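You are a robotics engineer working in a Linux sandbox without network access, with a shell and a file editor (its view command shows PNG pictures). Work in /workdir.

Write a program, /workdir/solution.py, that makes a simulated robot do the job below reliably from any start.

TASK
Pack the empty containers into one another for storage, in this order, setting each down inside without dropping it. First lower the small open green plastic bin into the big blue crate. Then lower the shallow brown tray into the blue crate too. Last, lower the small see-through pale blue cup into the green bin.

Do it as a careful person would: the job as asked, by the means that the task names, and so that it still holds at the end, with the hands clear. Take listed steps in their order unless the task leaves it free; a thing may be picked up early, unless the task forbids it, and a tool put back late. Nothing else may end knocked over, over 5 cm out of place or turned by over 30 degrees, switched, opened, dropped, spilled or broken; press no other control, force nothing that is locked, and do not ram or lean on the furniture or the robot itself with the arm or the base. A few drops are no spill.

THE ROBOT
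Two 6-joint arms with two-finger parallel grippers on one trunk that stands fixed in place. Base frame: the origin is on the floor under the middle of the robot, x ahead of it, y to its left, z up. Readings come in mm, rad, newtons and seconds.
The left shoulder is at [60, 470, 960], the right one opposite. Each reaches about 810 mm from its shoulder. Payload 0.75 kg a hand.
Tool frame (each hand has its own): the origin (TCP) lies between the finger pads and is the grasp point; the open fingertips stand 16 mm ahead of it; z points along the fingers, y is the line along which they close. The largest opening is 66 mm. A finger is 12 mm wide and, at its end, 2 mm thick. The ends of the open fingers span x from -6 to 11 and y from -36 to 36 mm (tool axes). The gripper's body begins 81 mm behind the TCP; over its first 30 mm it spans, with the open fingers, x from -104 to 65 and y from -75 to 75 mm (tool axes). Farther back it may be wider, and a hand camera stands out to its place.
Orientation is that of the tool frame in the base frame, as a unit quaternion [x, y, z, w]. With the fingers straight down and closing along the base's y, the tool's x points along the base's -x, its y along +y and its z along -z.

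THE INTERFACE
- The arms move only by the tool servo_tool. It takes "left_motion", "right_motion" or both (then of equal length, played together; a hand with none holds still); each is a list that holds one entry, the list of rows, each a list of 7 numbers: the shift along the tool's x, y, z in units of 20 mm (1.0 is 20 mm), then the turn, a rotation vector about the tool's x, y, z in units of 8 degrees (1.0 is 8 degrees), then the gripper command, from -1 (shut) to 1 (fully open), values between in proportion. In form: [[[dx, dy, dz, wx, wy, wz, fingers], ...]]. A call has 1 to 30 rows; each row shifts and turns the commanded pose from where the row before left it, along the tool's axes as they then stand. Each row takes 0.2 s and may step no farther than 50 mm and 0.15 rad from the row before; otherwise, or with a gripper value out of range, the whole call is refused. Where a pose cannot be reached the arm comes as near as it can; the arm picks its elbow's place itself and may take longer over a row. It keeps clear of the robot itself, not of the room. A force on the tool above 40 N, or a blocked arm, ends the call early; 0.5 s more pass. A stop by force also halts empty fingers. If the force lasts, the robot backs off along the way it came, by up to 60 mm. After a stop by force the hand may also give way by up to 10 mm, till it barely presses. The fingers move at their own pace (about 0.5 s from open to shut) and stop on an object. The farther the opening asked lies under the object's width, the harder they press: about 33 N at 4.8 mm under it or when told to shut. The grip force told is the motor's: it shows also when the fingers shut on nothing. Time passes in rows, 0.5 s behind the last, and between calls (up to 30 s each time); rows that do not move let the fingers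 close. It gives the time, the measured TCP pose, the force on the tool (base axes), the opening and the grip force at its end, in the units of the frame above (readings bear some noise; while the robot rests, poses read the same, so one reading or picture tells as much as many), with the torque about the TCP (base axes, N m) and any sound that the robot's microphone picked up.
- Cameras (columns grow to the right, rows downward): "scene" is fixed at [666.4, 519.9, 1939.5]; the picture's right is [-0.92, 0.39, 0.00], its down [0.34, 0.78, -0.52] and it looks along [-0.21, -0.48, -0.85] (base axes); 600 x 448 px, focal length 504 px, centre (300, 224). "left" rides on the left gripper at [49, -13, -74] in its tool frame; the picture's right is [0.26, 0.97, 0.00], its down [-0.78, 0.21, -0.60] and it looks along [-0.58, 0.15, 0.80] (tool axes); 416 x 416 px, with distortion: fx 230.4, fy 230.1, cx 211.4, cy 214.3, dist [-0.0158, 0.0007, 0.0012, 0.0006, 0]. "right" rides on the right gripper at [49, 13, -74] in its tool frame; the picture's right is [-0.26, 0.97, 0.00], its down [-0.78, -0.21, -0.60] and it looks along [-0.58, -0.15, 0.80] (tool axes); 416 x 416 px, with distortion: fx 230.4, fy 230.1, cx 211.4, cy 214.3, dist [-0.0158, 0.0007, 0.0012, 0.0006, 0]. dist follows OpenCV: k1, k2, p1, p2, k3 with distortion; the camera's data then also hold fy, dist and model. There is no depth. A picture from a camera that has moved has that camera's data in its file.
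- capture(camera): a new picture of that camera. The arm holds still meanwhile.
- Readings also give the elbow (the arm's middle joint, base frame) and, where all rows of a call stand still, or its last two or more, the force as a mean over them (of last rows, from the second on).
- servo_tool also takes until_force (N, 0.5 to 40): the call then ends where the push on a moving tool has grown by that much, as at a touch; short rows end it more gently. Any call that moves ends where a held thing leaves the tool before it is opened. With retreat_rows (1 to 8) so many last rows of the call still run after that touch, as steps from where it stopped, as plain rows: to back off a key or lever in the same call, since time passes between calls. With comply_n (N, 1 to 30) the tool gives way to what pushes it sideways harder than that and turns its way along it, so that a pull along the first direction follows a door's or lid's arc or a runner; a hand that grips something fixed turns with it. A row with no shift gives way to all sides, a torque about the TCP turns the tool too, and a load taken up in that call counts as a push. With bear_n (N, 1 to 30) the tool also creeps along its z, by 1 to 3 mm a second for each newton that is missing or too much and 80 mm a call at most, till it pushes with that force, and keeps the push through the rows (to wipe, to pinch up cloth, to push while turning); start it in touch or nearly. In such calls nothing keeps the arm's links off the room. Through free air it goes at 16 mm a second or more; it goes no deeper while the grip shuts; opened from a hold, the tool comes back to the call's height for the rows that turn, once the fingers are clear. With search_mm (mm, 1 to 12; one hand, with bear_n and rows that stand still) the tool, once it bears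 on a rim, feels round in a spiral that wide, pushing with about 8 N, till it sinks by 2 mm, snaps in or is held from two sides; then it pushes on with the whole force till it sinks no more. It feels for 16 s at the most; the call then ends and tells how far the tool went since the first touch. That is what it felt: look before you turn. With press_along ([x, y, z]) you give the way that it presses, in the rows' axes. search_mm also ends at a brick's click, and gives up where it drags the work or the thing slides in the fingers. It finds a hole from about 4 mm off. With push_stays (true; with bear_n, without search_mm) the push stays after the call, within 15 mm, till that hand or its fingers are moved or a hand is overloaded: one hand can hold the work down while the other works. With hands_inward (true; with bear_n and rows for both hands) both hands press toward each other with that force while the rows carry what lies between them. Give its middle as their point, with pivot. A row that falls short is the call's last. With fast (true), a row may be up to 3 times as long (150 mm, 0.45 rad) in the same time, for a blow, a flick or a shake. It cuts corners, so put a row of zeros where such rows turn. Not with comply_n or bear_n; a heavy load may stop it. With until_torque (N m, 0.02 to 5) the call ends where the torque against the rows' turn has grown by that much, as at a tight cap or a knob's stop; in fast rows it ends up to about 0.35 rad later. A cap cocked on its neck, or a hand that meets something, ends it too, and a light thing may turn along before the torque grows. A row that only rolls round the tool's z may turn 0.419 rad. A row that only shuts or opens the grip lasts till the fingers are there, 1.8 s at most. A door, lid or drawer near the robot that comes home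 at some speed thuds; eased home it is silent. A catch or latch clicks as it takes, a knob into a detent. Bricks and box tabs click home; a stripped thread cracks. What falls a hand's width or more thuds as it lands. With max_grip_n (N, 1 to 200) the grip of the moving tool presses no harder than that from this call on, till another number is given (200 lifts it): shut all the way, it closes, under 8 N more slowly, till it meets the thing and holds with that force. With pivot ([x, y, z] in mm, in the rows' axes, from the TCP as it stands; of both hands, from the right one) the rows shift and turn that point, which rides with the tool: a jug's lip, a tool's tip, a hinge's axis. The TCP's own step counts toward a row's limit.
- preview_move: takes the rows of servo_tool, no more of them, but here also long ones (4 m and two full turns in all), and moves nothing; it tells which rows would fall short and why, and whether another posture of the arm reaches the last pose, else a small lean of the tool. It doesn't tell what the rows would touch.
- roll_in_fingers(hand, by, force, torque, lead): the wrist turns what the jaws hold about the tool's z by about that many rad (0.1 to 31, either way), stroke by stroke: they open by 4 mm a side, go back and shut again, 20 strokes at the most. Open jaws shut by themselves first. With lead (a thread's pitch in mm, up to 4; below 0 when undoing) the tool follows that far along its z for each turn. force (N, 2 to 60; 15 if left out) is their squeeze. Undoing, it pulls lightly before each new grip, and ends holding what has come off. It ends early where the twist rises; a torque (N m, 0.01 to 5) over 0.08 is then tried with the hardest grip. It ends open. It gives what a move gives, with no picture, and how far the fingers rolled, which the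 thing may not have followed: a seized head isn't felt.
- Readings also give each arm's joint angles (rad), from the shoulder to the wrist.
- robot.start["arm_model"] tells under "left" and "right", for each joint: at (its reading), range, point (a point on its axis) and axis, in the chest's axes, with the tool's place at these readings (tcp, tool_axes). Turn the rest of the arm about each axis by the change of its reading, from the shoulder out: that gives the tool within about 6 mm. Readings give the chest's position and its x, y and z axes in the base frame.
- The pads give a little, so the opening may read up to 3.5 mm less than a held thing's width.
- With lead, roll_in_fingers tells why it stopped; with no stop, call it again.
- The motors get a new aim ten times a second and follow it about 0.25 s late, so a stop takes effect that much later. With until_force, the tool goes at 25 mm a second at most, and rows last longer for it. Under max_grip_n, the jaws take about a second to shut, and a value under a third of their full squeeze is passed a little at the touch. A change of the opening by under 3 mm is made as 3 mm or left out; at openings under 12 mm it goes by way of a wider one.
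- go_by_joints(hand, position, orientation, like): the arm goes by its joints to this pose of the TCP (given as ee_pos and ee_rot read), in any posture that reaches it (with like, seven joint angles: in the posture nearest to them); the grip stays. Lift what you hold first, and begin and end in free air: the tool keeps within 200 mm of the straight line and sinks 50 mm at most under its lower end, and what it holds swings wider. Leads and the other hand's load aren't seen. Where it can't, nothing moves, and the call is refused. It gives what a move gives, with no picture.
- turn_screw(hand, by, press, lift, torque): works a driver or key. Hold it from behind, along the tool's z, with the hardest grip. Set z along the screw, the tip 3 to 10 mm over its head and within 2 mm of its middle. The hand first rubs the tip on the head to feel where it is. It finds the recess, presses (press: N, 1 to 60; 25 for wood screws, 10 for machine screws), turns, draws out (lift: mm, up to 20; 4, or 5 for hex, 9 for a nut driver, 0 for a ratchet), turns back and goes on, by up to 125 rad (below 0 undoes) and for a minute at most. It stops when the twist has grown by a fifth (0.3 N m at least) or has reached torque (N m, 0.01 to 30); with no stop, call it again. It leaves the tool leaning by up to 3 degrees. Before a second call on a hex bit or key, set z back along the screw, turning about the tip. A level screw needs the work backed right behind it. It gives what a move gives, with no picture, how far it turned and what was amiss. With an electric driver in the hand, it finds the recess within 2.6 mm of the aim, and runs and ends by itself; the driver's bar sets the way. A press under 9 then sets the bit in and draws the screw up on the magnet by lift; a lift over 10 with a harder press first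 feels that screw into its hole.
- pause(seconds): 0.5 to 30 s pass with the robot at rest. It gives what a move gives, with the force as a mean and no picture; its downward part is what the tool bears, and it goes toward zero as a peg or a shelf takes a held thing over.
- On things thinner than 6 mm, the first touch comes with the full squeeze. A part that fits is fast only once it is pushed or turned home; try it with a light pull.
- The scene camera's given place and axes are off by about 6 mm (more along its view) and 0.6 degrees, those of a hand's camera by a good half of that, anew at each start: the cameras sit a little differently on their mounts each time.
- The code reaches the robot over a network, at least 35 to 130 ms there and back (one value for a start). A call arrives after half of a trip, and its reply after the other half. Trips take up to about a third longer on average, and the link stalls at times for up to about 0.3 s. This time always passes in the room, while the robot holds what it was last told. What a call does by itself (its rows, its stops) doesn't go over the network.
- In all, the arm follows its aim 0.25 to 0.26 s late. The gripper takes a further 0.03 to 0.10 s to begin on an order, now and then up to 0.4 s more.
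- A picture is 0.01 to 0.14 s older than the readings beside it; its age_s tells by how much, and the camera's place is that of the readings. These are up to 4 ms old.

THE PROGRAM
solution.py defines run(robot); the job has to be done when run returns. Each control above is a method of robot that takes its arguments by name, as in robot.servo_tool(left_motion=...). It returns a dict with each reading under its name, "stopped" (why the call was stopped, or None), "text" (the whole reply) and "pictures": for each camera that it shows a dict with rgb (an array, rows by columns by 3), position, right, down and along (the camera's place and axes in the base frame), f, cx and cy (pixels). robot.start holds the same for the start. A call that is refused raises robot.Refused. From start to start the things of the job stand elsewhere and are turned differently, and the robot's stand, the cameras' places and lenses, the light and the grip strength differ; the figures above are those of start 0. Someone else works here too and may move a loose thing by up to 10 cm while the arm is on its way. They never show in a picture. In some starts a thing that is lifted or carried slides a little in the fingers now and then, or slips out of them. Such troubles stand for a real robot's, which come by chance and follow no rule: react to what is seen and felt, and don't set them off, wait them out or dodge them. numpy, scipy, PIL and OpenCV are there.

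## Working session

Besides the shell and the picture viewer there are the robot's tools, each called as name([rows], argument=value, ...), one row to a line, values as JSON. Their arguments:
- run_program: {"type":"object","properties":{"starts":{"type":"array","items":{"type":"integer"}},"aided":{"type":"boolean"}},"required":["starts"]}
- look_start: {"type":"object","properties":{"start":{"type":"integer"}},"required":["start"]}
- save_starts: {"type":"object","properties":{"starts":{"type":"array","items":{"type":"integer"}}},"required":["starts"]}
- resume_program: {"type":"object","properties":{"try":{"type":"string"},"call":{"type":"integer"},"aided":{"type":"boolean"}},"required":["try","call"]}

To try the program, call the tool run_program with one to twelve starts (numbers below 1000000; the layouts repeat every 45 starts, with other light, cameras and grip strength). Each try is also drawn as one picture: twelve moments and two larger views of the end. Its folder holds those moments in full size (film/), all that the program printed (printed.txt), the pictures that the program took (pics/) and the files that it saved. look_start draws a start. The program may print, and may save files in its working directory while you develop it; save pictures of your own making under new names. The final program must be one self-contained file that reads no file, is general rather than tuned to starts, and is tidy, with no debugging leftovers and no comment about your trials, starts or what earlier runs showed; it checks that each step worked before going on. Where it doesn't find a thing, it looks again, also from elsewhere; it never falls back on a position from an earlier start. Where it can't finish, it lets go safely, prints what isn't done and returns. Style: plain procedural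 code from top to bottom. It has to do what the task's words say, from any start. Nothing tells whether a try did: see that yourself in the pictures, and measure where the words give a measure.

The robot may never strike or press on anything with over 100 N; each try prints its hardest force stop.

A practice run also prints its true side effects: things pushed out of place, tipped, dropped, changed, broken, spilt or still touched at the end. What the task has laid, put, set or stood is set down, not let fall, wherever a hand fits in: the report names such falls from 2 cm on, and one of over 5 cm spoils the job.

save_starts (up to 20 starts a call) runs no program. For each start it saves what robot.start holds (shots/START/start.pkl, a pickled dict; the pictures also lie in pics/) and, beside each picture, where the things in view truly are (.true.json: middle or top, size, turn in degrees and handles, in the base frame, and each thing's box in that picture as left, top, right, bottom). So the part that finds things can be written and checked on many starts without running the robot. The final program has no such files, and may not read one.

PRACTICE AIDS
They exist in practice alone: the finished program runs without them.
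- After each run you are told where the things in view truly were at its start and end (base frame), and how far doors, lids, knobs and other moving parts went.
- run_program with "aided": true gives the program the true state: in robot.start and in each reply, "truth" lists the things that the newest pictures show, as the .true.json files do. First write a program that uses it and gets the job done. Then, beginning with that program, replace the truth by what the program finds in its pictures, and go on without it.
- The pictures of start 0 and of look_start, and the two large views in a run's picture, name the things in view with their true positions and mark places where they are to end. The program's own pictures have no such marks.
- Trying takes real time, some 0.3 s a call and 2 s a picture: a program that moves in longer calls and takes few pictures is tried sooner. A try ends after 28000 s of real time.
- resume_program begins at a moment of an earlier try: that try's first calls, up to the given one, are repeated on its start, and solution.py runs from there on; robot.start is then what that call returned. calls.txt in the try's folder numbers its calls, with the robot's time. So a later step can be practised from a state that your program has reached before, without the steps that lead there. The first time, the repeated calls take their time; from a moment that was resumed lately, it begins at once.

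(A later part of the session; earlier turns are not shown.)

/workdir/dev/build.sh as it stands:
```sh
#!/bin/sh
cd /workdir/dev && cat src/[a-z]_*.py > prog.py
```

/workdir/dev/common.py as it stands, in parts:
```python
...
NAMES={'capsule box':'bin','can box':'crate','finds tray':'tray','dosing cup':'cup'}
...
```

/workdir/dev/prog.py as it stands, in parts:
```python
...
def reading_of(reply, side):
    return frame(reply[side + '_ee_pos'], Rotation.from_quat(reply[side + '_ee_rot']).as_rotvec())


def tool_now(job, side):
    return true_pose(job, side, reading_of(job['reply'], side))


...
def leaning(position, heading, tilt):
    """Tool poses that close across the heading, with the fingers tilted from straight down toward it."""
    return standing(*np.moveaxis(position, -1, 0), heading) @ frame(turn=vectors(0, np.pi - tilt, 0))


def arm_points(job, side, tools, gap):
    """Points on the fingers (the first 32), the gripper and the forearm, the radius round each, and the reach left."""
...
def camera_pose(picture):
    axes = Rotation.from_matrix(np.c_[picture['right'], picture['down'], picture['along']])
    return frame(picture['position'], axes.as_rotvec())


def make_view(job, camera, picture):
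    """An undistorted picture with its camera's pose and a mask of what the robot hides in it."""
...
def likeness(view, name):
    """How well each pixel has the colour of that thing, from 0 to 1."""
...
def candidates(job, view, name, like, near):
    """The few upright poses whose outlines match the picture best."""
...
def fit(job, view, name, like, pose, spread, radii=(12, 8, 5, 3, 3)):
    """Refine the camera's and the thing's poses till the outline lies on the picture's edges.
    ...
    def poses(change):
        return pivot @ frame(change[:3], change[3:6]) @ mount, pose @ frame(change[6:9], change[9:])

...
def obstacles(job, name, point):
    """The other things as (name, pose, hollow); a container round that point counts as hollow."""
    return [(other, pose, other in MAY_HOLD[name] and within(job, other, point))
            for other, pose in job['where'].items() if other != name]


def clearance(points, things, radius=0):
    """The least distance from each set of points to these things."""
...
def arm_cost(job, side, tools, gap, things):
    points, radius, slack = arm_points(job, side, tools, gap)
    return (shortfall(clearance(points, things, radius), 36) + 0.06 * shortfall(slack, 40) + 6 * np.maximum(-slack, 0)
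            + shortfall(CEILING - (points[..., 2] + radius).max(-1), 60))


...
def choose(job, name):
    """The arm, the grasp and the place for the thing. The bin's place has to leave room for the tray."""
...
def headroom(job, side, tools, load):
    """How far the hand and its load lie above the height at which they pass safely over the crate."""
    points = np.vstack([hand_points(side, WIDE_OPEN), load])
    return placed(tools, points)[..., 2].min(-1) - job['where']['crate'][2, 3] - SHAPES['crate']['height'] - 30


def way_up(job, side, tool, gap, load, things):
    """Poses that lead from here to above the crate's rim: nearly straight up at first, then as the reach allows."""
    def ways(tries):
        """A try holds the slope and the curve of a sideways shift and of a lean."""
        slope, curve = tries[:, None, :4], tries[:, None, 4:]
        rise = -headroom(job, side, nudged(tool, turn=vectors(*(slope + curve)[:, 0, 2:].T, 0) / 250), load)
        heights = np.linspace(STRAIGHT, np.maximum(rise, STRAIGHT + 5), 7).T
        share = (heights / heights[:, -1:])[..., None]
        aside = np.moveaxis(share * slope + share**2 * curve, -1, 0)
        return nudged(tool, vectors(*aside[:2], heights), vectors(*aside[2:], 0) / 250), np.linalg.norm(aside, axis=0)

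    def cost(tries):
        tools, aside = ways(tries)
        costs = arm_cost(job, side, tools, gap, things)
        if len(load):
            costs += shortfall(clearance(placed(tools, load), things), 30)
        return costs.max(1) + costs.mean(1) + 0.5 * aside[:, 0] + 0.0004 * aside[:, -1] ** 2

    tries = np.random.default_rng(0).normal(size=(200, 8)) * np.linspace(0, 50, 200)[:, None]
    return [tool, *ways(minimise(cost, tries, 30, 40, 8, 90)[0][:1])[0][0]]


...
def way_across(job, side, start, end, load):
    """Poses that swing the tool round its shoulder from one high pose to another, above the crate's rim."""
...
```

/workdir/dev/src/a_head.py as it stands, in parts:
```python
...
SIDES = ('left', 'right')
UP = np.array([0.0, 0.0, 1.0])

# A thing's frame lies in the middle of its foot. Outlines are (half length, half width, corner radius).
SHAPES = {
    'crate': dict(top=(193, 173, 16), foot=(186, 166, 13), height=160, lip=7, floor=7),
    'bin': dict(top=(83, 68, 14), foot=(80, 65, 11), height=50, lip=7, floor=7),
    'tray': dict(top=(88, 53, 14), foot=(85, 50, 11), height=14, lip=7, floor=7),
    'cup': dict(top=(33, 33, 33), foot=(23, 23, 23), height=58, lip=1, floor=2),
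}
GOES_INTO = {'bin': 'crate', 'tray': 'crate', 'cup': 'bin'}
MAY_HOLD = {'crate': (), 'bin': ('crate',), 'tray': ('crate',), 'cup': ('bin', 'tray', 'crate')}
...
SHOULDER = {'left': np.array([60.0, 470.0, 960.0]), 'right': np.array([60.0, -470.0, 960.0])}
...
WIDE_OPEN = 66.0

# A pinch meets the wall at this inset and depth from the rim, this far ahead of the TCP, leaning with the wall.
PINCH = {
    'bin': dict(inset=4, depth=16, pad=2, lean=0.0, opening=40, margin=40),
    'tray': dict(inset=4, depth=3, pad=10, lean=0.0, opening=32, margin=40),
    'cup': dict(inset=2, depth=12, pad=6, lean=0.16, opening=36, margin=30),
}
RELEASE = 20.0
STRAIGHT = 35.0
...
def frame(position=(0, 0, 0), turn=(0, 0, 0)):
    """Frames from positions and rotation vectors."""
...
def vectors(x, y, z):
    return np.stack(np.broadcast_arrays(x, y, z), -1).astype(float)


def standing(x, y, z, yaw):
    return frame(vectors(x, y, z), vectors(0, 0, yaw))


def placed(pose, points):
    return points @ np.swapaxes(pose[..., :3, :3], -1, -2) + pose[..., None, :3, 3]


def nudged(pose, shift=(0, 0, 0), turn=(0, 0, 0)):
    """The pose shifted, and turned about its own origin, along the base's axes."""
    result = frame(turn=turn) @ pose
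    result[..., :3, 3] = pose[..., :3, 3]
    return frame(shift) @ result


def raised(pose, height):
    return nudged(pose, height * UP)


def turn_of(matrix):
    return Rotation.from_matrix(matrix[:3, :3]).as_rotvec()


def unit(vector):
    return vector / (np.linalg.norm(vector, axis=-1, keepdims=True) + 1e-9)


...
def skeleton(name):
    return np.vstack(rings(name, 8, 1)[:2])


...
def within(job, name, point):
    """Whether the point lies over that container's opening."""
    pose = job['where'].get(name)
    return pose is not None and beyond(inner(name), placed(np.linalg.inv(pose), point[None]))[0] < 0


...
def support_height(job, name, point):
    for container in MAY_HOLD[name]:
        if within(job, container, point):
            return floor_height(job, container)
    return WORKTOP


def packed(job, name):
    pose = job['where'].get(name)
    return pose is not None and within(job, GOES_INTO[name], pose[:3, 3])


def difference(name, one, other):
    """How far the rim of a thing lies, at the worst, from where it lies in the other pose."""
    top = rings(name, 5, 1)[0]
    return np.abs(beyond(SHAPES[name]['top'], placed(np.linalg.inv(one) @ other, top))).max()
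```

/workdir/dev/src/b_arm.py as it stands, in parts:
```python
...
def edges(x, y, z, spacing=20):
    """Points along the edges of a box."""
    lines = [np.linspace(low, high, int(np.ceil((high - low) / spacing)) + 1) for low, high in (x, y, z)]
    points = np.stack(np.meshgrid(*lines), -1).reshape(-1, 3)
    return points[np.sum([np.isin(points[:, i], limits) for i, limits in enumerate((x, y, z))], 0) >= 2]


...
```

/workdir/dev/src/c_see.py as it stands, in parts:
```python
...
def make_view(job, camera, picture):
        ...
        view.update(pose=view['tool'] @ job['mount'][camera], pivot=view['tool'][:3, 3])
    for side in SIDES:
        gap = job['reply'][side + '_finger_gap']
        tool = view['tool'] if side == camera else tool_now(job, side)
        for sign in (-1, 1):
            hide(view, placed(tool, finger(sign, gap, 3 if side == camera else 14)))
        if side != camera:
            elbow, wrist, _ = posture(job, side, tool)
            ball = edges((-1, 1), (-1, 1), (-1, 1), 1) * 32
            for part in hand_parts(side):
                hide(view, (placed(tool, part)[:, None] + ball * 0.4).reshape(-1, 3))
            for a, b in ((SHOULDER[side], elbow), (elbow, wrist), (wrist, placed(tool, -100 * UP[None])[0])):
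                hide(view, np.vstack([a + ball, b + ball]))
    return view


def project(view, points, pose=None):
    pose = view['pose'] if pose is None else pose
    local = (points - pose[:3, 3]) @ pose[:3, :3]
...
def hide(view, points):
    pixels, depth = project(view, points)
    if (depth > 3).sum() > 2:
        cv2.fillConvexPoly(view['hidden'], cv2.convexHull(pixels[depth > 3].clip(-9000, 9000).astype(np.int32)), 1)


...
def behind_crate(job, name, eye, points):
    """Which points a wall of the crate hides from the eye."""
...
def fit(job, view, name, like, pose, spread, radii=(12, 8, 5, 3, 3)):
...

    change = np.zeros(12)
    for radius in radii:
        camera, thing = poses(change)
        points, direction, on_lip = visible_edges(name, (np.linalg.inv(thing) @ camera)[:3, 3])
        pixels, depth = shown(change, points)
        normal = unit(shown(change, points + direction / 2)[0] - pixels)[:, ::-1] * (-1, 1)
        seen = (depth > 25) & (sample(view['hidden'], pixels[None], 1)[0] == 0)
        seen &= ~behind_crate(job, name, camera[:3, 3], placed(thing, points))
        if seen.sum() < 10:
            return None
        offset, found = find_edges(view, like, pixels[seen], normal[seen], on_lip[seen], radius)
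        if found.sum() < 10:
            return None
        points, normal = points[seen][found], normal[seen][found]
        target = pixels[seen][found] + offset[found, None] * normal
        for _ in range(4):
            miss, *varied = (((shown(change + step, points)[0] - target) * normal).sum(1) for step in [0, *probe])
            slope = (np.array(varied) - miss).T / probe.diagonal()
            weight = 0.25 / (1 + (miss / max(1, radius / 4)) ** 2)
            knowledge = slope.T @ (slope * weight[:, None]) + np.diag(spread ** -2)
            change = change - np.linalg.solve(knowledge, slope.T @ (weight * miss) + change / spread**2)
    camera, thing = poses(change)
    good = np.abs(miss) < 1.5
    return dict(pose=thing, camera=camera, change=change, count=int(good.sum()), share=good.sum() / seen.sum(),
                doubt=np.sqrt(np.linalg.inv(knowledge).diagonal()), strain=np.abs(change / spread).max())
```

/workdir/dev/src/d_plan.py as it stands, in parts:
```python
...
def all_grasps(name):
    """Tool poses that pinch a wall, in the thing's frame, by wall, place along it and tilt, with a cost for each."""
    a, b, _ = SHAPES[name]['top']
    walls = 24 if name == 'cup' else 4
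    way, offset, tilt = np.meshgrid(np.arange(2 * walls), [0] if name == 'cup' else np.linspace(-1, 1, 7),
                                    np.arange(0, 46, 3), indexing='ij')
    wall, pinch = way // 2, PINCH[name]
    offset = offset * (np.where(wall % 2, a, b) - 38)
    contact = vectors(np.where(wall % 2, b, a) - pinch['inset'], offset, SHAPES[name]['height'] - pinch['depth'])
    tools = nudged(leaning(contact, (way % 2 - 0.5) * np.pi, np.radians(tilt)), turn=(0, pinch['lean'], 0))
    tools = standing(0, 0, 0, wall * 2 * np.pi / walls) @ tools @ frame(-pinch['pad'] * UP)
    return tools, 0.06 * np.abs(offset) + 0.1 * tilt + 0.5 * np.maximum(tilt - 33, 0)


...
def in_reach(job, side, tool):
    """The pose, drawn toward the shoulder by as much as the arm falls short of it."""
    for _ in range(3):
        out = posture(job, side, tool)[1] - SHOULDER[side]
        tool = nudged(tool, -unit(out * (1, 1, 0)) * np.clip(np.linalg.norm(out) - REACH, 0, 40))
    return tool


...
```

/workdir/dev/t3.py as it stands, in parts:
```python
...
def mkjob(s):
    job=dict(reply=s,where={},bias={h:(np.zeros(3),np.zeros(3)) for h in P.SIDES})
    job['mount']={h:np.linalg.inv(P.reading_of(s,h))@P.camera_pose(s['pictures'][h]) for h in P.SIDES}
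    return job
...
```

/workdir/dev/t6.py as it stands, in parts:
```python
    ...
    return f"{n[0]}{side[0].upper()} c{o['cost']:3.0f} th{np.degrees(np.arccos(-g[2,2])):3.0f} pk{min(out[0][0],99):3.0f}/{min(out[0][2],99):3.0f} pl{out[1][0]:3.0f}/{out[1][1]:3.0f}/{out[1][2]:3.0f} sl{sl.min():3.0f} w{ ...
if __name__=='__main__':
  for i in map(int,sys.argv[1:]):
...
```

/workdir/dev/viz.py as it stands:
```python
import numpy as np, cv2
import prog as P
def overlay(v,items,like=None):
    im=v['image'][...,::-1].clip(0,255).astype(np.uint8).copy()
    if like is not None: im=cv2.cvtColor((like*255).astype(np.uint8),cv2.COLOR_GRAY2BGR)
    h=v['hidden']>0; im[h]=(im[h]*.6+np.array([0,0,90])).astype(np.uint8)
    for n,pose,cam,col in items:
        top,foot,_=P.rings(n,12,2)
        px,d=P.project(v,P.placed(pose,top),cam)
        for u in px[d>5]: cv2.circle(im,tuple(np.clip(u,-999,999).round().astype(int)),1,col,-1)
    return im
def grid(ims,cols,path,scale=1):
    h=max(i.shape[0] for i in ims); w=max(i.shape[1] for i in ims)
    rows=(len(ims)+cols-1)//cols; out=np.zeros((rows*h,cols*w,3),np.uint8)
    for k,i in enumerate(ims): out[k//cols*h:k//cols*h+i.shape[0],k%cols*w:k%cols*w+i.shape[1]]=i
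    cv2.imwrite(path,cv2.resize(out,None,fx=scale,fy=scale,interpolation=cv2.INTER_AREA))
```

```bash
cd /workdir/dev/src && cat >> c_see.py <<'EOF'


def evidence(result):
    """How strongly a fit speaks for its pose; nought or less if it doesn't convince."""
    if result is None or result['strain'] > 4 or result['share'] < 0.6:
        return 0
    return result['count'] * (2.5 - 1.5 / result['share']) - 20


def upright(job, name, pose):
    x, y, _ = pose[:3, 3]
    return standing(x, y, support_height(job, name, pose[:3, 3]), np.arctan2(pose[1, 0], pose[0, 0]))


def detect(job, view, name, camera_spread):
    """The best fit of the thing in this view: where it was last seen, else near there, else anywhere."""
    like = likeness(view, name)
    known = job['where'].get(name)
    spread = np.r_[np.repeat(camera_spread, 3), 100, 100, 2.5, 0.004, 0.004, 0.6]
    if known is not None:
        result = fit(job, view, name, like, upright(job, name, known), spread)
        if evidence(result) > 0 and result['share'] > 0.75 and difference(name, known, result['pose']) < 20:
            return result
    for near in ([] if known is None else [known]) + [None]:
        results = [fit(job, view, name, like, upright(job, name, pose), spread)
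                   for pose in candidates(job, view, name, like, near)]
        best = max((result for result in results if result and result['doubt'][6:8].max() < 20), key=evidence, default=None)
        if evidence(best) > 10:
            return best
    return None


def take_view(job, camera):
    return make_view(job, camera, job['robot'].capture(camera=camera)['pictures'][camera])


def adopt_camera(job, view, camera_pose_):
    """Take over a better pose of the camera; for a hand's camera it tells how far the arm's readings are off."""
    view['pose'] = camera_pose_
    if view['camera'] == 'scene':
        job['scene'] = camera_pose_
    else:
        tool = camera_pose_ @ np.linalg.inv(job['mount'][view['camera']])
        job['bias'][view['camera']] = (tool[:3, 3] - view['reading'][:3, 3],
                                       turn_of(np.linalg.inv(view['reading']) @ tool))


def observe(job, view, name):
    """Bring the thing's pose up to date from this view. Gives how far it lies from where it was, or None if unseen."""
    by_hand = view['camera'] != 'scene'
    result = detect(job, view, name, (3, 0.02) if by_hand else (1, 0.001))
    if result is None:
        return None
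    if by_hand and name != 'cup':
        adopt_camera(job, view, result['camera'])
    known, pose = job['where'].get(name), result['pose']
    moved = np.inf if known is None else difference(name, known, pose)
    if known is not None and name != 'cup':
        pose = min((pose, pose @ standing(0, 0, 0, np.pi)), key=lambda twin: np.abs(twin - known)[:2, :2].sum())
        for other in GOES_INTO:
            if name in MAY_HOLD[other] and other in job['where'] and within(job, name, job['where'][other][:3, 3]):
                job['where'][other] = pose @ np.linalg.inv(known) @ job['where'][other]
    if known is not None and name == 'cup':
        pose[:3, :3] = known[:3, :3]
    job['where'][name] = pose
    return moved
EOF
cat > e_move.py <<'EOF'


# ---------------------------------------------------------------- moving

class Setback(Exception):
    """A step did not go as it should; the arm is to rise and the thing is to be tried again."""


def servo(job, side, rows, **limits):
    command = 2 * job['opening'][side] / WIDE_OPEN - 1
    motion = [[[float(value) for value in (*row, command)] for row in rows]]
    job['reply'] = job['robot'].servo_tool(**{side + '_motion': motion}, **limits)
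    return job['reply']['stopped']


def move(job, side, way, step=25, **limits):
    """Lead the tool from where it is through these poses. Gives the reason if it was stopped."""
    pose, rows = reading_of(job['reply'], side), []
    for goal in (read_pose(job, side, tool) for tool in way):
        shift, turn = goal[:3, 3] - pose[:3, 3], turn_of(np.linalg.inv(pose) @ goal)
        count = int(max(np.linalg.norm(shift), 250 * np.linalg.norm(turn)) / step + 0.999) or 1
        for row in range(count):
            axes = (pose @ frame(turn=turn * row / count))[:3, :3]
            rows.append(np.r_[shift @ axes / 20, np.degrees(turn) / 8] / count)
        pose = goal
    for start in range(0, len(rows), 30):
        stopped = servo(job, side, rows[start:start + 30], **limits)
        if stopped:
            return stopped
    return None


def follow(job, side, way, step=25):
    stopped = move(job, side, way, step)
    if stopped:
        raise Setback(stopped)


def set_fingers(job, side, opening):
    job['opening'][side] = opening
    servo(job, side, [np.zeros(6)])


def load_of(job, side):
    """Points on what this hand holds, in its tool frame."""
    held = job['held']
    if not held or held['side'] != side:
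        return np.zeros((0, 3))
    return placed(np.linalg.inv(held['grasp']), skeleton(held['name']))


def rise(job, side):
    """Bring the hand up to where it may pass over the crate. The arm sags at first, so it goes in two parts."""
    tool, load = tool_now(job, side), load_of(job, side)
    if headroom(job, side, tool, load) < -15:
        things = [(name, pose, within(job, name, tool[:3, 3]) and name != 'tray') for name, pose in job['where'].items()
                  if name == 'crate' or len(load) and name != job['held']['name']]
        way = way_up(job, side, tool, job['opening'][side], load, things)
        follow(job, side, way[1:2], 12)
        follow(job, side, way[1:], 20)


def travel(job, side, tool):
    """Go to a high pose, with the other arm out of the way."""
    for other in SIDES:
        if other != side:
            park(job, other)
    rise(job, side)
    job['parked'].discard(side)
    load = load_of(job, side)
    follow(job, side, way_across(job, side, tool_now(job, side), tool, load), 26 if len(load) else 36)


def park(job, side):
    if side not in job['parked']:
        rise(job, side)
        follow(job, side, way_across(job, side, tool_now(job, side), job['home'][side], load_of(job, side)), 36)
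        job['parked'].add(side)


def sink(job, side, goal, past, tolerance):
    """Sink to the goal, and so far past it, till something is touched. Gives the height left above the goal."""
    height = tool_now(job, side)[2, 3] - goal[2, 3]
    for _ in range(5):
        way = [goal] * int(height > 4) + [raised(goal, -past)] * int(past > 0 or height <= 4)
        stopped = move(job, side, way, 4, until_force=6)
        before, height = height, tool_now(job, side)[2, 3] - goal[2, 3]
        if not stopped or height < tolerance or before - height < 1.5:
            break
    return height
EOF
cat > f_job.py <<'EOF'


# ---------------------------------------------------------------- the job

def look_pose(job, side, point, height=1140.0, slant=16):
    """A high pose whose camera sees the point clear of the fingers, about so many degrees from straight down."""
    out = point - SHOULDER[side]
    heading = np.arctan2(out[1], out[0])
    slants = np.radians(np.arange(4, 74, 2))
    tools = leaning(vectors(0, 0, height + 0 * slants), heading, slants - np.radians(16))
    eye = (tools @ job['mount'][side])[:, :3, 3]
    back = (eye[:, 2] - point[2]) * np.tan(slants)
    tools = nudged(tools, (point - eye - back[:, None] * unit(out * (1, 1, 0))) * (1, 1, 0))
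    radius = (tools[:, :3, 3] - SHOULDER[side]) @ unit(out * (1, 1, 0))
    costs = np.abs(np.degrees(slants) - slant) + 2 * arm_cost(job, side, tools, WIDE_OPEN, []) + np.maximum(230 - radius, 0)
    return tools[costs.argmin()], costs.min()


def look_at(job, side, point, **how):
    job['opening'][side] = WIDE_OPEN
    travel(job, side, look_pose(job, side, point, **how)[0])
    return take_view(job, side)


def find_crate(job):
    """Find the crate with the scene camera, whose picture then sets the common frame."""
    view = take_view(job, 'scene')
    result = detect(job, view, 'crate', (6, 0.01))
    if result is None:
        return False
    adopt_camera(job, view, result['camera'])
    job['where']['crate'] = result['pose']
    for name in GOES_INTO:
        observe(job, view, name)
    return True


def calibrate(job, side):
    """Learn from the crate's outline how far this arm's readings are off."""
    crate = job['where']['crate']
    for slant, spread in ((60, (12, 0.05)), (35, (5, 0.012))):
        view = look_at(job, side, crate[:3, 3] + 130 * UP, height=1190.0, slant=slant)
        result = fit(job, view, 'crate', likeness(view, 'crate'), crate,
                     np.r_[np.repeat(spread, 3), 0.3, 0.3, 0.3, 0.001, 0.001, 0.001], (30, 20, 12, 8, 5, 3, 3))
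        if evidence(result) > 0:
            adopt_camera(job, view, result['camera'])


def locate(job, name):
    """See the thing from nearby: where it is thought to be, else where the scene camera shows it, else anywhere."""
    def seen_near(point):
        side = min(SIDES, key=lambda side: look_pose(job, side, point)[1])
        return observe(job, look_at(job, side, point), name) is not None

    if name in job['where'] and seen_near(job['where'][name][:3, 3] + 20 * UP):
        return True
    job['where'].pop(name, None)
    if observe(job, take_view(job, 'scene'), name) is not None and seen_near(job['where'][name][:3, 3] + 20 * UP):
        return True
    crate = job['where']['crate'][:3, 3]
    toward = 1 if name == 'tray' else -1
    for y in (330, 520, 0, -330, -520):
        for x in (50, -130):
            job['where'].pop(name, None)
            if seen_near(crate + (x, y * toward, 20)):
                return seen_near(job['where'][name][:3, 3] + 20 * UP)
    return False


def pick(job, name, plan):
    side, grasp, pinch = plan['side'], plan['grasp'], PINCH[name]
    pose = job['where'][name]
    way = way_up(job, side, pose @ grasp, WIDE_OPEN, np.zeros((0, 3)), obstacles(job, name, pose[:3, 3]),
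                 gaze=pose[:3, 3] + SHAPES[name]['height'] * UP)
    job['opening'][side] = WIDE_OPEN
    travel(job, side, way[-1])
    follow(job, side, way[-2:2:-1])
    moved = observe(job, take_view(job, side), name)
    if moved is None or moved > 20:
        raise Setback('it is not where it was')
    way = [job['where'][name] @ np.linalg.inv(pose) @ tool for tool in way]
    job['opening'][side] = pinch['opening']
    follow(job, side, way[2:0:-1], 12)
    by_touch = name == 'tray'
    if sink(job, side, way[0], 14 * by_touch, -20 if by_touch else 3) > 9:
        raise Setback('the fingers came down on something')
    set_fingers(job, side, 0)
    if job['reply'][side + '_finger_gap'] < EMPTY_GAP:
        set_fingers(job, side, RELEASE)
        raise Setback('the fingers closed on nothing')
    job['held'] = dict(name=name, side=side, grasp=grasp)
    del job['where'][name]
    rise(job, side)
    take_view(job, side)
    take_view(job, 'scene')


def put(job, name, plan):
    side, grasp, goal = plan['side'], plan['grasp'], plan['goal']
    way = way_up(job, side, goal @ grasp, RELEASE, load_of(job, side), obstacles(job, name, goal[:3, 3]))
    travel(job, side, way[-1])
    take_view(job, side)
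    view = take_view(job, 'scene')
    if (observe(job, view, 'crate') or 0) > 6:
        raise Setback('the crate is not where it was')
    follow(job, side, way[-1:4:-1], 16)
    follow(job, side, way[4:0:-1], 12)
    if sink(job, side, way[0], 25, 7) > 14:
        raise Setback('it came down on something')
    set_fingers(job, side, RELEASE)
    job['held'], job['where'][name] = None, goal
    rise(job, side)


def pack(job, name):
    for _ in range(6):
        try:
            if not job['held']:
                if not locate(job, name):
                    return False
                if packed(job, name):
                    return True
            plan = choose(job, name)
            if plan is None:
                return False
            if not job['held']:
                pick(job, name, plan)
            put(job, name, plan)
        except Setback as reason:
            print(f'Trying the {name} again: {reason}')
            if job['held'] and job['reply'][job['held']['side'] + '_finger_gap'] < EMPTY_GAP:
                job['held'] = None
    return False


def run(robot):
    start = robot.start
    job = dict(robot=robot, reply=start, where={}, held=None, parked=set(SIDES),
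               opening={side: WIDE_OPEN for side in SIDES},
               bias={side: (np.zeros(3), np.zeros(3)) for side in SIDES},
               home={side: reading_of(start, side) for side in SIDES},
               mount={side: np.linalg.inv(reading_of(start, side)) @ camera_pose(start['pictures'][side])
                      for side in SIDES})
    if not find_crate(job):
        print('Not done: the crate was not found.')
        return
    calibrate(job, 'left')
    locate(job, 'tray')
    calibrate(job, 'right')
    locate(job, 'cup')
    for name in GOES_INTO:
        if not pack(job, name):
            print('Not done:', name)
            break
    for side in SIDES:
        park(job, side)
EOF
python - <<'EOF'
s=open('d_plan.py').read()
s=s.replace("def way_up(job, side, tool, gap, load, things):","def way_up(job, side, tool, gap, load, things, gaze=None):")
s=s.replace('''        return costs.max(1) + costs.mean(1) + 0.5 * aside[:, 0] + 0.0004 * aside[:, -1] ** 2
''','''        total = costs.max(1) + costs.mean(1) + 0.5 * aside[:, 0] + 0.0004 * aside[:, -1] ** 2
        if gaze is not None:
            seen = placed(np.linalg.inv(tools[:, 2] @ job['mount'][side]), gaze[None])[:, 0]
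            total += np.maximum(np.abs(np.degrees(np.arctan2(-seen[:, 1], seen[:, 2])) - 18) - 6, 0)
        return total
''')
open('d_plan.py','w').write(s)
s=open('a_head.py').read()
s=s.replace("RELEASE = 20.0","RELEASE = 22.0\nEMPTY_GAP = 1.0")
open('a_head.py','w').write(s)
EOF
cd ..; ./build.sh
cat > harness.py <<'EOF'
import sys, pickle, copy, time, numpy as np, cv2, traceback
import prog as P
from viz import overlay
from common import NAMES
np.set_printoptions(precision=1,suppress=True,linewidth=200)
def tpose(t): return P.standing(*t['centre'][:2],t['foot_top_z'][0],np.radians(t['yaw']))
def run(robot):
    out=open('dev.txt','w'); S=dict(n=0,truth={},views=[],job=None)
    def log(*a): print(*a,file=out,flush=True)
    class R:
        start=robot.start
        def __getattr__(s,k):
            def call(**kw):
                r=getattr(robot,k)(**kw); S['n']+=1
                if k=='capture':
                    S['truth']={NAMES.get(t['name']):t for t in r.get('truth') or []}; S['pic']=r['pictures'][kw['camera']]
                return r
            return call
    def wrap(name,after=None,before=None):
        f=getattr(P,name)
        def g(*a,**k):
            if before: before(*a,**k)
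            r=f(*a,**k)
            if after: after(r,*a,**k)
            return r
        setattr(P,name,g)
    def snap(job): return copy.deepcopy({k:v for k,v in job.items() if k not in('robot','reply')})|dict(reply={k:v for k,v in job['reply'].items() if k!='pictures'})
    def a_view(v,job,cam):
        S['job']=job; v['id']=len(S['views']); S['views'].append(dict(cam=cam,pic=S['pic'],job=snap(job),truth=S['truth'],call=S['n'])); v['truth']=S['truth']
        h=job['held']; x=''
        if h and h['name'] in S['truth']:
            t=S['truth'][h['name']]; e=P.tool_now(job,h['side'])@np.linalg.inv(h['grasp']); c=P.placed(e,P.SHAPES[h['name']]['height']/2*P.UP[None])[0]
            x=f"held exp-true {c-t['centre']-S.get('off',0)} tilt {np.degrees(np.arccos(e[2,2])):.0f}/{t['tilt']}"
        log(f"#{S['n']} view{v['id']} {cam} {x}")
    wrap('take_view',a_view)
    def fmt(r): return 'None' if r is None else f"n{r['count']} s{r['share']:.2f} st{r['strain']:.1f} ev{P.evidence(r):.0f}"
    def a_detect(r,job,v,name,*a,**k):
        t=v.get('truth',{}).get(name); x=''
        if r and t:
            if name=='crate' and 'off' not in S: S['off']=r['pose'][:3,3]-tpose(t)[:3,3]
            x=f"est-true {r['pose'][:3,3]-tpose(t)[:3,3]-S.get('off',0)} yaw {(np.degrees(np.arctan2(r['pose'][1,0],r['pose'][0,0]))-t['yaw']+90)%180-90:.0f}"
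        elif t: x=f"true {t['centre']} tilt {t['tilt']}"
        log(f"    {name} {fmt(r)} {r['pose'][:3,3] if r else ''} {x}")
    wrap('detect',a_detect)
    wrap('adopt_camera',lambda r,job,v,c: v['camera']!='scene' and log('      bias',job['bias'][v['camera']][0]-S.get('off',0),np.degrees(job['bias'][v['camera']][1])))
    def a_move(r,job,side,way,step=25,**k):
        t=P.tool_now(job,side); rp=job['reply']
        log(f"#{S['n']} t{rp['time']} {side[0]} to {way[-1][:3,3].round()} err {t[:3,3]-way[-1][:3,3]} rot {np.degrees(P.turn_of(t@np.linalg.inv(way[-1])))} F {np.round(rp[side+'_force'])} gap {rp[side+'_finger_gap']} {'TOUCH ' if k else ''}{(r or '')[:110]}")
    wrap('move',a_move)
    wrap('set_fingers',lambda r,job,side,o: log(f"#{S['n']} fingers {o} -> {job['reply'][side+'_finger_gap']}"))
    def a_choose(o,job,name):
        if o is None: return log('PLAN none')
        tool=o['goal']@o['grasp']; th=P.obstacles(job,name,o['goal'][:3,3]); pts,rad,sl=P.arm_points(job,o['side'],tool,22)
        log(f"PLAN {name} {o['side']} cost {o['cost']:.0f} tilt {np.degrees(np.arccos(-o['grasp'][2,2])):.0f} grasp {o['grasp'][:3,3]} goal {o['goal'][:3,3]} clear {P.clearance(pts,th,rad):.0f}/{P.clearance(P.placed(o['goal'],P.skeleton(name)),th):.0f}")
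    wrap('choose',a_choose)
    for n in ('pick','put','locate','calibrate','pack'): wrap(n,before=lambda job,x,*a,n=n,**k: log('==',n,x))
    t0=time.time()
    try: P.run(R())
    finally:
        pickle.dump(S['views'],open('views.pkl','wb')); print('calls',S['n'],'real',round(time.time()-t0))
EOF
cat > /workdir/dev/devsol.py <<'EOF'
import sys
sys.path.insert(0, '/workdir/dev')
from harness import run
EOF
cp devsol.py ../solution.py
```

```text
(no output)
```

run_program(starts=[1], aided=true)

```text
start 1: the program ran to its end; ended at 144 s after 77 calls; force stops 0; side effects: pod box is still touched; picture: runs/007_start1/film.png
truly, at the start (base frame, mm): capsule box middle [420.0, -354.0, 935.0], turned 175.0 degrees; can box middle [483.0, 51.0, 994.0], turned 180.0 degrees; finds tray middle [455.0, 337.0, 921.0], turned 114.0 degrees; dosing cup middle [606.0, -320.0, 939.0], turned -145.0 degrees; freshener button middle [618.0, -622.0, 1079.0], slid to -0.0 (shut 0.0, open 4.0); scouring sponge middle [628.0, 349.0, 987.0]; air freshener middle [618.0, -622.0, 989.0], turned -125.0 degrees; dish cloth middle [641.0, 349.0, 953.0], its own corners [[640.0, 397.0, 946.0], [634.0, 391.0, 947.0], [569.0, 376.0, 941.0], [585.0, 381.0, 950.0]], 38% lying open; sponge middle [625.0, 340.0, 928.0]; tap spout middle [731.0, 536.0, 1105.0], turned to -37.0 degrees (shut -37.0, open 20.0)
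truly, at the end (base frame, mm): capsule box middle [290.0, -388.0, 1149.0], turned -90.0 degrees; can box middle [483.0, 51.0, 994.0], turned 180.0 degrees; finds tray middle [455.0, 337.0, 921.0], turned 114.0 degrees; dosing cup middle [606.0, -320.0, 939.0], turned -145.0 degrees; freshener button middle [618.0, -622.0, 1079.0], slid to -0.0 (shut 0.0, open 4.0); air freshener middle [618.0, -622.0, 989.0], turned -125.0 degrees; scouring sponge middle [628.0, 349.0, 987.0]; dish cloth middle [641.0, 349.0, 953.0], its own corners [[640.0, 397.0, 946.0], [634.0, 391.0, 947.0], [569.0, 376.0, 941.0], [585.0, 381.0, 950.0]], 38% lying open; sponge middle [625.0, 340.0, 928.0]; tap spout middle [731.0, 536.0, 1105.0], turned to -37.0 degrees (shut -37.0, open 20.0)
truly, parts that move: freshener button slides from 0 (shut) to 4 (open) mm: -0 at the start, -0 to -0 on the way, -0 at the end; tap spout turns from -37 (shut) to 20 (open) degrees: -37 at the start, -37 to -37 on the way, -37 at the end; cold tap turns from 0 (shut) to 90 (open) degrees: 0 at the start, 0 to 0 on the way, 0 at the end; room light switch turns from -10 (shut) to 10 (open) degrees: 10 at the start, 10 to 10 on the way, 10 at the end
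Trying the bin again: it came down on something
Trying the bin again: it came down on something
Trying the bin again: it came down on something
Trying the bin again: it came down on something
Trying the bin again: it came down on something
Trying the bin again: it came down on something
Not done: bin
calls 77 real 162
```

```bash
cd /workdir; head -75 runs/007_start1/dev.txt | cut -c1-190
```

```text
#1 view0 scene 
    crate n96 s0.83 st0.8 ev46 [481.1  45.6 911.1] est-true [0. 0. 0.] yaw -0
    bin n85 s0.70 st0.3 ev11 [ 420.3 -356.5  911.2] est-true [2.2 2.8 4.1] yaw -0
    tray n82 s0.85 st0.7 ev41 [455.8 330.6 910.2] est-true [ 2.7 -1.1 -1. ] yaw 0
    cup n97 s0.97 st0.4 ev72 [ 604.  -321.8  912.1] est-true [-0.1  3.5  5. ] yaw -49
== calibrate left
#2 t4.8 l to [ 346.  201. 1190.] err [-0.4  2.4  3.3] rot [ 0.2 -0.4  0.6] F [-1.  1.  6.] gap 66.0 
#3 view1 left 
      bias [ 8.   4.9 -1.2] [-1.8  2.8  3.6]
#4 t6.2 l to [ 386.  160. 1190.] err [-0.4 -0.1 -5.7] rot [ 0.6 -0.2 -0.4] F [ -8.   8. -11.] gap 66.0 
#5 view2 left 
      bias [ 8.2  5.2 -1.3] [-2.2  2.7  3.2]
== locate tray
#6 t8.7 l to [ 429.  354. 1140.] err [ 0.9 -4.3  0.1] rot [-0.8  0.2 -0.5] F [-12.   3. -10.] gap 66.0 
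#7 view3 left 
    tray n84 s0.99 st0.6 ev62 [457.1 328.6 910.8] est-true [ 4.1 -3.1 -0.3] yaw -2
      bias [8.2 5.2 0.5] [-2.5  2.5  3.2]
== calibrate right
#8 t10.7 l to [ 300.  470. 1158.] err [ 6.8 -2.1 -3. ] rot [-0.2  0.8 -0.3] F [10. -1.  6.] gap 66.0 
#9 t14.6 r to [ 361. -121. 1190.] err [-1.7 -2.6 -3.4] rot [-1.1  0.3 -0.3] F [ -7. -10.  -7.] gap 66.0 
#10 view4 right 
      bias [-1.1 -2.1 -5. ] [-1.   1.3  1.4]
#11 t16.1 r to [ 397.  -76. 1190.] err [1.7 3.1 0. ] rot [ 0.4 -0.2  0.2] F [-14. -15. -17.] gap 66.0 
#12 view5 right 
      bias [-2.1 -4.6 -3.4] [-1.1  1.4  1. ]
== locate cup
#13 t19.3 r to [ 529. -355. 1140.] err [-0.4  3.   4. ] rot [ 0.4 -0.1  0.5] F [-23.  -7. -17.] gap 66.0 
#14 view6 right 
    cup n93 s0.93 st0.7 ev63 [ 598.9 -332.3  911.7] est-true [-5.1 -6.9  4.6] yaw -71
== pack bin
== locate bin
#15 t21.3 r to [ 393. -378. 1140.] err [ 7.2 -2.1 -8.4] rot [ 0.1  0.4 -0.8] F [16.  3.  8.] gap 66.0 
#16 view7 right 
    bin n91 s0.99 st2.0 ev69 [ 419.2 -363.5  907.7] est-true [ 1.1 -4.2  0.6] yaw -0
      bias [-2.1 -4.6  2.7] [-1.6  1.1  1. ]
PLAN bin right cost 4 tilt 15 grasp [79.   9.5 35.9] goal [397.8  66.1 918.1] clear 30/31
== pick bin
#17 t28.4 r to [ 354. -304. 1118.] err [-6.  -0.3  7.4] rot [ 0.2 -0.9  0.5] F [4. 3. 6.] gap 66.0 
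#18 t30.2 r to [ 348. -340. 1025.] err [-1.1  1.2 -6.7] rot [-0.7  1.4  0.2] F [13. 10.  3.] gap 66.0 
#19 view8 right 
    bin n34 s0.94 st0.6 ev11 [ 422.  -362.5  910.7] est-true [ 3.9 -3.2  3.5] yaw 1
      bias [-2.1 -4.6  4.7] [-1.5  0.6  1. ]
#20 t32.0 r to [ 347. -356.  982.] err [-0.   1.6  0.9] rot [ 0.1  0.1 -0.3] F [12.  9.  4.] gap 40.0 
#21 t34.6 r to [ 342. -366.  947.] err [ 1.7 -1.4  4.8] rot [ 0.3 -0.8  0.2] F [6. 4. 4.] gap 40.0 TOUCH 
#22 fingers 0 -> 2.4
#23 t37.1 r to [ 344. -368.  986.] err [ -3.1  -1.8 -10.8] rot [-0.9  1.4 -0.3] F [  1.  -1. -10.] gap 2.0 
#24 t40.4 r to [ 344. -368. 1137.] err [-2.6 -1.1  8.4] rot [ 0.9 -1.3  0.2] F [-10.  -7. -13.] gap 2.0 
#25 view9 right held exp-true [ 0.4 -5.4 12.9] tilt 3/2
#26 view10 scene held exp-true [ 0.4 -5.4 12.9] tilt 3/2
== put bin
#27 t45.6 r to [ 391.  -54. 1147.] err [-0.2 -1.5 -0.9] rot [-0.8  0.2 -0.5] F [-15. -22. -16.] gap 2.0 
#28 view11 right held exp-true [-1.5 -2.1 16. ] tilt 13/10
#29 view12 scene held exp-true [-1.5 -2.1 16. ] tilt 13/10
    crate n74 s0.72 st0.4 ev11 [480.9  45.7 911.1] est-true [-0.1  0.  -0. ] yaw -0
#30 t47.5 r to [ 400.  -33. 1095.] err [ 2.   0.9 -0.4] rot [-0.  -0.3  0.5] F [-15. -26. -16.] gap 2.0 
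#31 t50.7 r to [410. -13. 989.] err [-1.2  2.6  4.3] rot [ 0.2 -0.5  0.1] F [3. 5. 7.] gap 2.0 
#32 t51.7 r to [411. -12. 929.] err [-2.6  2.6 64.6] rot [ 1.5 -1.6  0.1] F [-16. -24. -11.] gap 2.0 TOUCH stopped in row 2 (right hand): the force on the tool changed by as much as was aske
PLAN bin right cost 3 tilt 15 grasp [79.   9.5 35.9] goal [395.6  63.  918.1] clear 27/31
== put bin
#33 t56.4 r to [ 406.  -16. 1029.] err [  0.1   2.1 -13.9] rot [-1.6  1.3  0.2] F [ -6.  -9. -10.] gap 2.0 
#34 t59.7 r to [ 392.  -63. 1146.] err [-0.2  1.4 -0.9] rot [-0.3  0.2 -0.2] F [16. 26. 15.] gap 2.0 
#35 t60.5 r to [ 387.  -59. 1150.] err [-0.7 -4.3  9. ] rot [ 1.2 -0.5  0.3] F [ -8. -15. -15.] gap 2.0 
#36 view13 right held exp-true [-1.2 -0.5 16.2] tilt 15/12
#37 view14 scene held exp-true [-2.2 -0.5 16.2] tilt 15/12
    crate None  true [483.0, 51.0, 994.0] tilt 0
#38 t63.0 r to [ 394.  -37. 1097.] err [-1.7 -1.5 10.7] rot [ 0.4 -1.  -0.1] F [0. 2. 5.] gap 2.0 
#39 t66.3 r to [404. -16. 989.] err [-0.3  1.1  0.3] rot [ 0.1  0.2 -0.1] F [-5. -5.  0.] gap 2.0 
#40 t67.2 r to [406. -16. 929.] err [-1.9 -0.3 65.2] rot [ 0.6 -0.7 -0. ] F [-17. -27. -10.] gap 2.0 TOUCH stopped in row 2 (right hand): the force on the tool changed by as much as was aske
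PLAN bin right cost 3 tilt 15 grasp [79.   9.5 35.9] goal [395.6  63.  918.1] clear 27/31
== put bin
#41 t72.6 r to [ 402.  -22. 1029.] err [ 1.2  0.9 -3.8] rot [-0.5  0.4 -0.3] F [-14. -22. -10.] gap 2.0 
#42 t75.8 r to [ 401.  -82. 1147.] err [  0.5   3.7 -13.3] rot [-1.   0.8  0.1] F [15. 24. 14.] gap 2.0 
#43 t76.8 r to [ 387.  -59. 1150.] err [-3.3 -7.  16.2] rot [ 1.3 -1.1  0. ] F [-13. -22. -18.] gap 2.0 
#44 view15 right held exp-true [-2.4 -1.1 16.4] tilt 16/13
#45 view16 scene held exp-true [-2.4 -1.1 16.4] tilt 16/13
```

```bash
cd /workdir/dev; cat > show.py <<'EOF'
import sys,pickle,glob
from viz import *
def loadrun(run):
    return pickle.load(open(glob.glob(f'/workdir/runs/{run}*/views.pkl')[0],'rb'))
def mk(V):
    job=V['job']; return job,P.make_view(job,V['cam'],V['pic'])
if __name__=='__main__':
    Vs=loadrun(sys.argv[1]); ims=[]
    for k in sys.argv[2:]:
        job,v=mk(Vs[int(k)]); it=[(n,p,None,(0,255,255)) for n,p in job['where'].items()]
        h=job['held']
        if h: it.append((h['name'],P.tool_now(job,h['side'])@np.linalg.inv(h['grasp']),None,(255,0,255)))
        im=overlay(v,it); cv2.putText(im,k,(5,20),0,.7,(0,0,255),2); ims.append(im)
    grid(ims,3,'v.png',1 if len(ims)<=6 else .8)
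EOF
python show.py 007 4 5 8 9 11 12; grep -n "row 2" ../runs/007_start1/calls.txt | head -2 | cut -c1-600
```

```text
(no output)
```

View /workdir/dev/v.png

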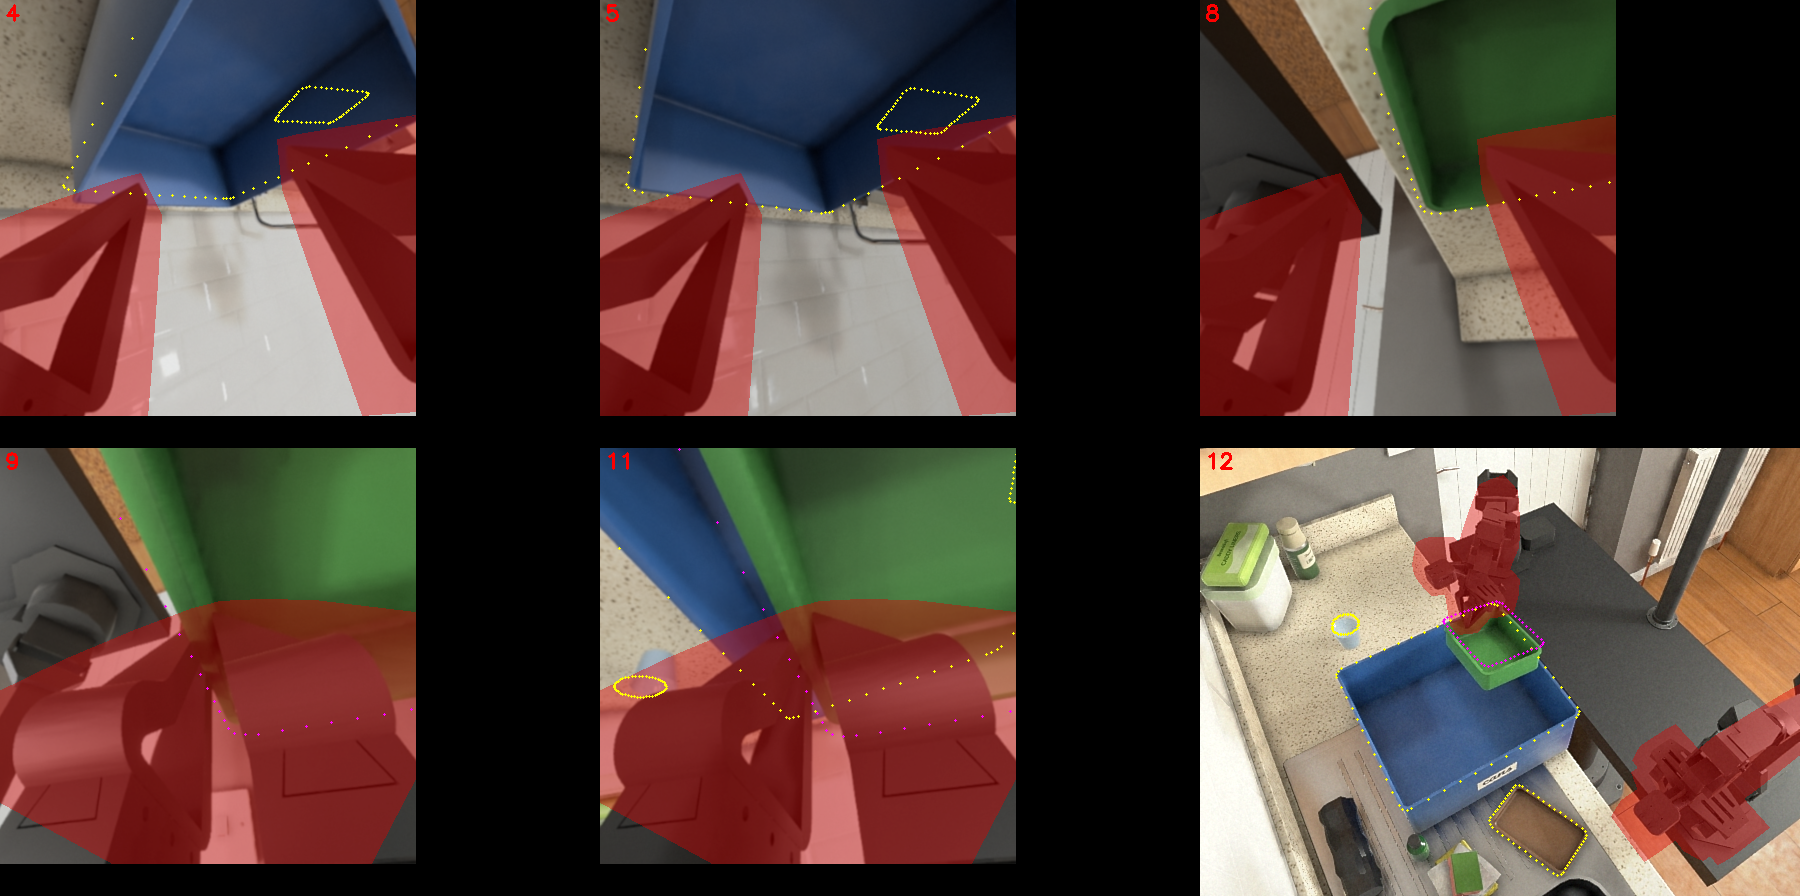

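```bash
cd /workdir/dev/src && python - <<'EOF'
def sub(f,a,b,n=1):
    s=open(f).read(); assert a in s,(f,a); open(f,'w').write(s.replace(a,b))
s=open('a_head.py').read()
a=s.index('# A pinch meets'); b=s.index('RELEASE =')
s=s[:a]+'''# A pinch has the TCP this far in from the rim's edge and this high over the foot, and leans as the wall does.
# The margin is the room that the thing should have round it where it is set down.
PINCH = {
    'bin': dict(inset=4, height=35, lean=0.0, opening=40, margin=40),
    'tray': dict(inset=4, height=24, lean=0.0, opening=32, margin=40),
    'cup': dict(inset=1, height=50, lean=0.16, opening=36, margin=30),
}
'''+s[b:]
open('a_head.py','w').write(s)
sub('d_plan.py',"SHAPES[name]['height'] - pinch['depth'])","pinch['height'])")
sub('d_plan.py'," @ tools @ frame(-pinch['pad'] * UP)"," @ tools")
s=open('e_move.py').read()
a=s.index('def sink')
s=s[:a]+'''def sink(job, side, goal, past):
    """Sink in short steps to so far past the goal. The joints are soft, so a touch shows as a growing lag.

    Gives the height above the goal at which something was touched, else None.
    """
    height, lag = tool_now(job, side)[2, 3] - goal[2, 3], 0
    while height > 2 - past and lag < 9:
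        step = min(np.clip(height - 10, 8, 15), height + past)
        follow(job, side, [in_reach(job, side, raised(goal, height - step))], 5)
        gained = height - (tool_now(job, side)[2, 3] - goal[2, 3])
        height, lag = height - gained, (lag + step - gained) * (gained < 0.7 * step)
    if lag < 9:
        return None
    follow(job, side, [raised(tool_now(job, side), lag)])
    return height
'''
s=s.replace(", **limits","")
open('e_move.py','w').write(s)
sub('f_job.py','''    if sink(job, side, way[0], 14 * by_touch, -20 if by_touch else 3) > 9:
        raise Setback('the fingers came down on something')
''','''    touch = sink(job, side, way[0], 16 * by_touch)
    if touch is not None and touch > 10:
        raise Setback('the fingers came down on something')
    off = np.linalg.inv(job['where'][name] @ grasp) @ tool_now(job, side)
    grasp = grasp @ frame(off[:3, 3] * (1, 0, 1), turn_of(off) * (0, 1, 0))
''')
sub('f_job.py','''    side, grasp, goal = plan['side'], plan['grasp'], plan['goal']
''','''    side, grasp, goal = plan['side'], job['held']['grasp'], plan['goal']
''')
sub('f_job.py','''    if sink(job, side, way[0], 25, 7) > 14:
''','''    touch = sink(job, side, way[0], 30)
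    if touch is not None and touch > 18:
''')
sub('c_see.py','''    return result['count'] * (2.5 - 1.5 / result['share']) - 20''','''    return result['count'] * (2.5 - 1.5 / result['share'])''')
sub('c_see.py',"if evidence(result) > 0 and result['share'] > 0.75","if evidence(result) > 14 and result['share'] > 0.75")
sub('c_see.py',"if evidence(best) > 10:","if evidence(best) > 30:")
sub('c_see.py',"100, 100, 2.5, 0.004","100, 100, 5 if view['camera'] in SIDES else 3, 0.004")
sub('c_see.py',"(3, 0.02) if by_hand","(0.5, 0.02) if by_hand")
sub('f_job.py',"if evidence(result) > 0:","if evidence(result) > 20:")
sub('c_see.py','''        seen &= ~behind_crate(job, name, camera[:3, 3], placed(thing, points))
        if seen.sum() < 10:
            return None
''','''        seen &= ~behind_crate(job, name, camera[:3, 3], placed(thing, points))
        if seen.sum() < 10:
            return None
        expected = (seen & ((points[:, 2] > 0) | (name == 'cup'))).sum()
''')
sub('c_see.py','''count=int(good.sum()), share=good.sum() / seen.sum(),''','''count=count, share=count / max(expected, 1),''')
sub('c_see.py','''    good = np.abs(miss) < 1.5
''','''    count = int(((np.abs(miss) < 1.5) & ((points[:, 2] > 0) | (name == 'cup'))).sum())
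''')
sub('c_see.py','''                hide(view, np.vstack([a + ball, b + ball]))
    return view''','''                hide(view, np.vstack([a + ball, b + ball]))
    view['hidden_by_arms'] = view['hidden'].copy()
    if job['held']:
        side = job['held']['side']
        hide(view, (placed(tool_now(job, side), load_of(job, side))[:, None] + CUBE * 8).reshape(-1, 3))
    return view''')
sub('c_see.py','''            ball = edges((-1, 1), (-1, 1), (-1, 1), 1) * 32
''','')
sub('c_see.py',"ball * 0.4","CUBE * 12")
sub('c_see.py',"np.vstack([a + ball, b + ball])","np.vstack([a + CUBE * 32, b + CUBE * 32])")
sub('a_head.py',"UP = np.array([0.0, 0.0, 1.0])\n","UP = np.array([0.0, 0.0, 1.0])\nCUBE = np.array([(x, y, z) for x in (-1, 1) for y in (-1, 1) for z in (-1, 1)], float)\n")
EOF
cd ..; ./build.sh; sed -i "s/job=dict(reply=s,where={}/job=dict(held=None,reply=s,where={}/" t3.py
python - <<'EOF'
s=open('/workdir/dev/harness.py').read()
s=s.replace("    wrap('move',a_move)","    wrap('move',a_move)\n    wrap('sink',lambda r,*a: log('  touch at',r))")
open('/workdir/dev/harness.py','w').write(s)
EOF
```

```text
(no output)
```

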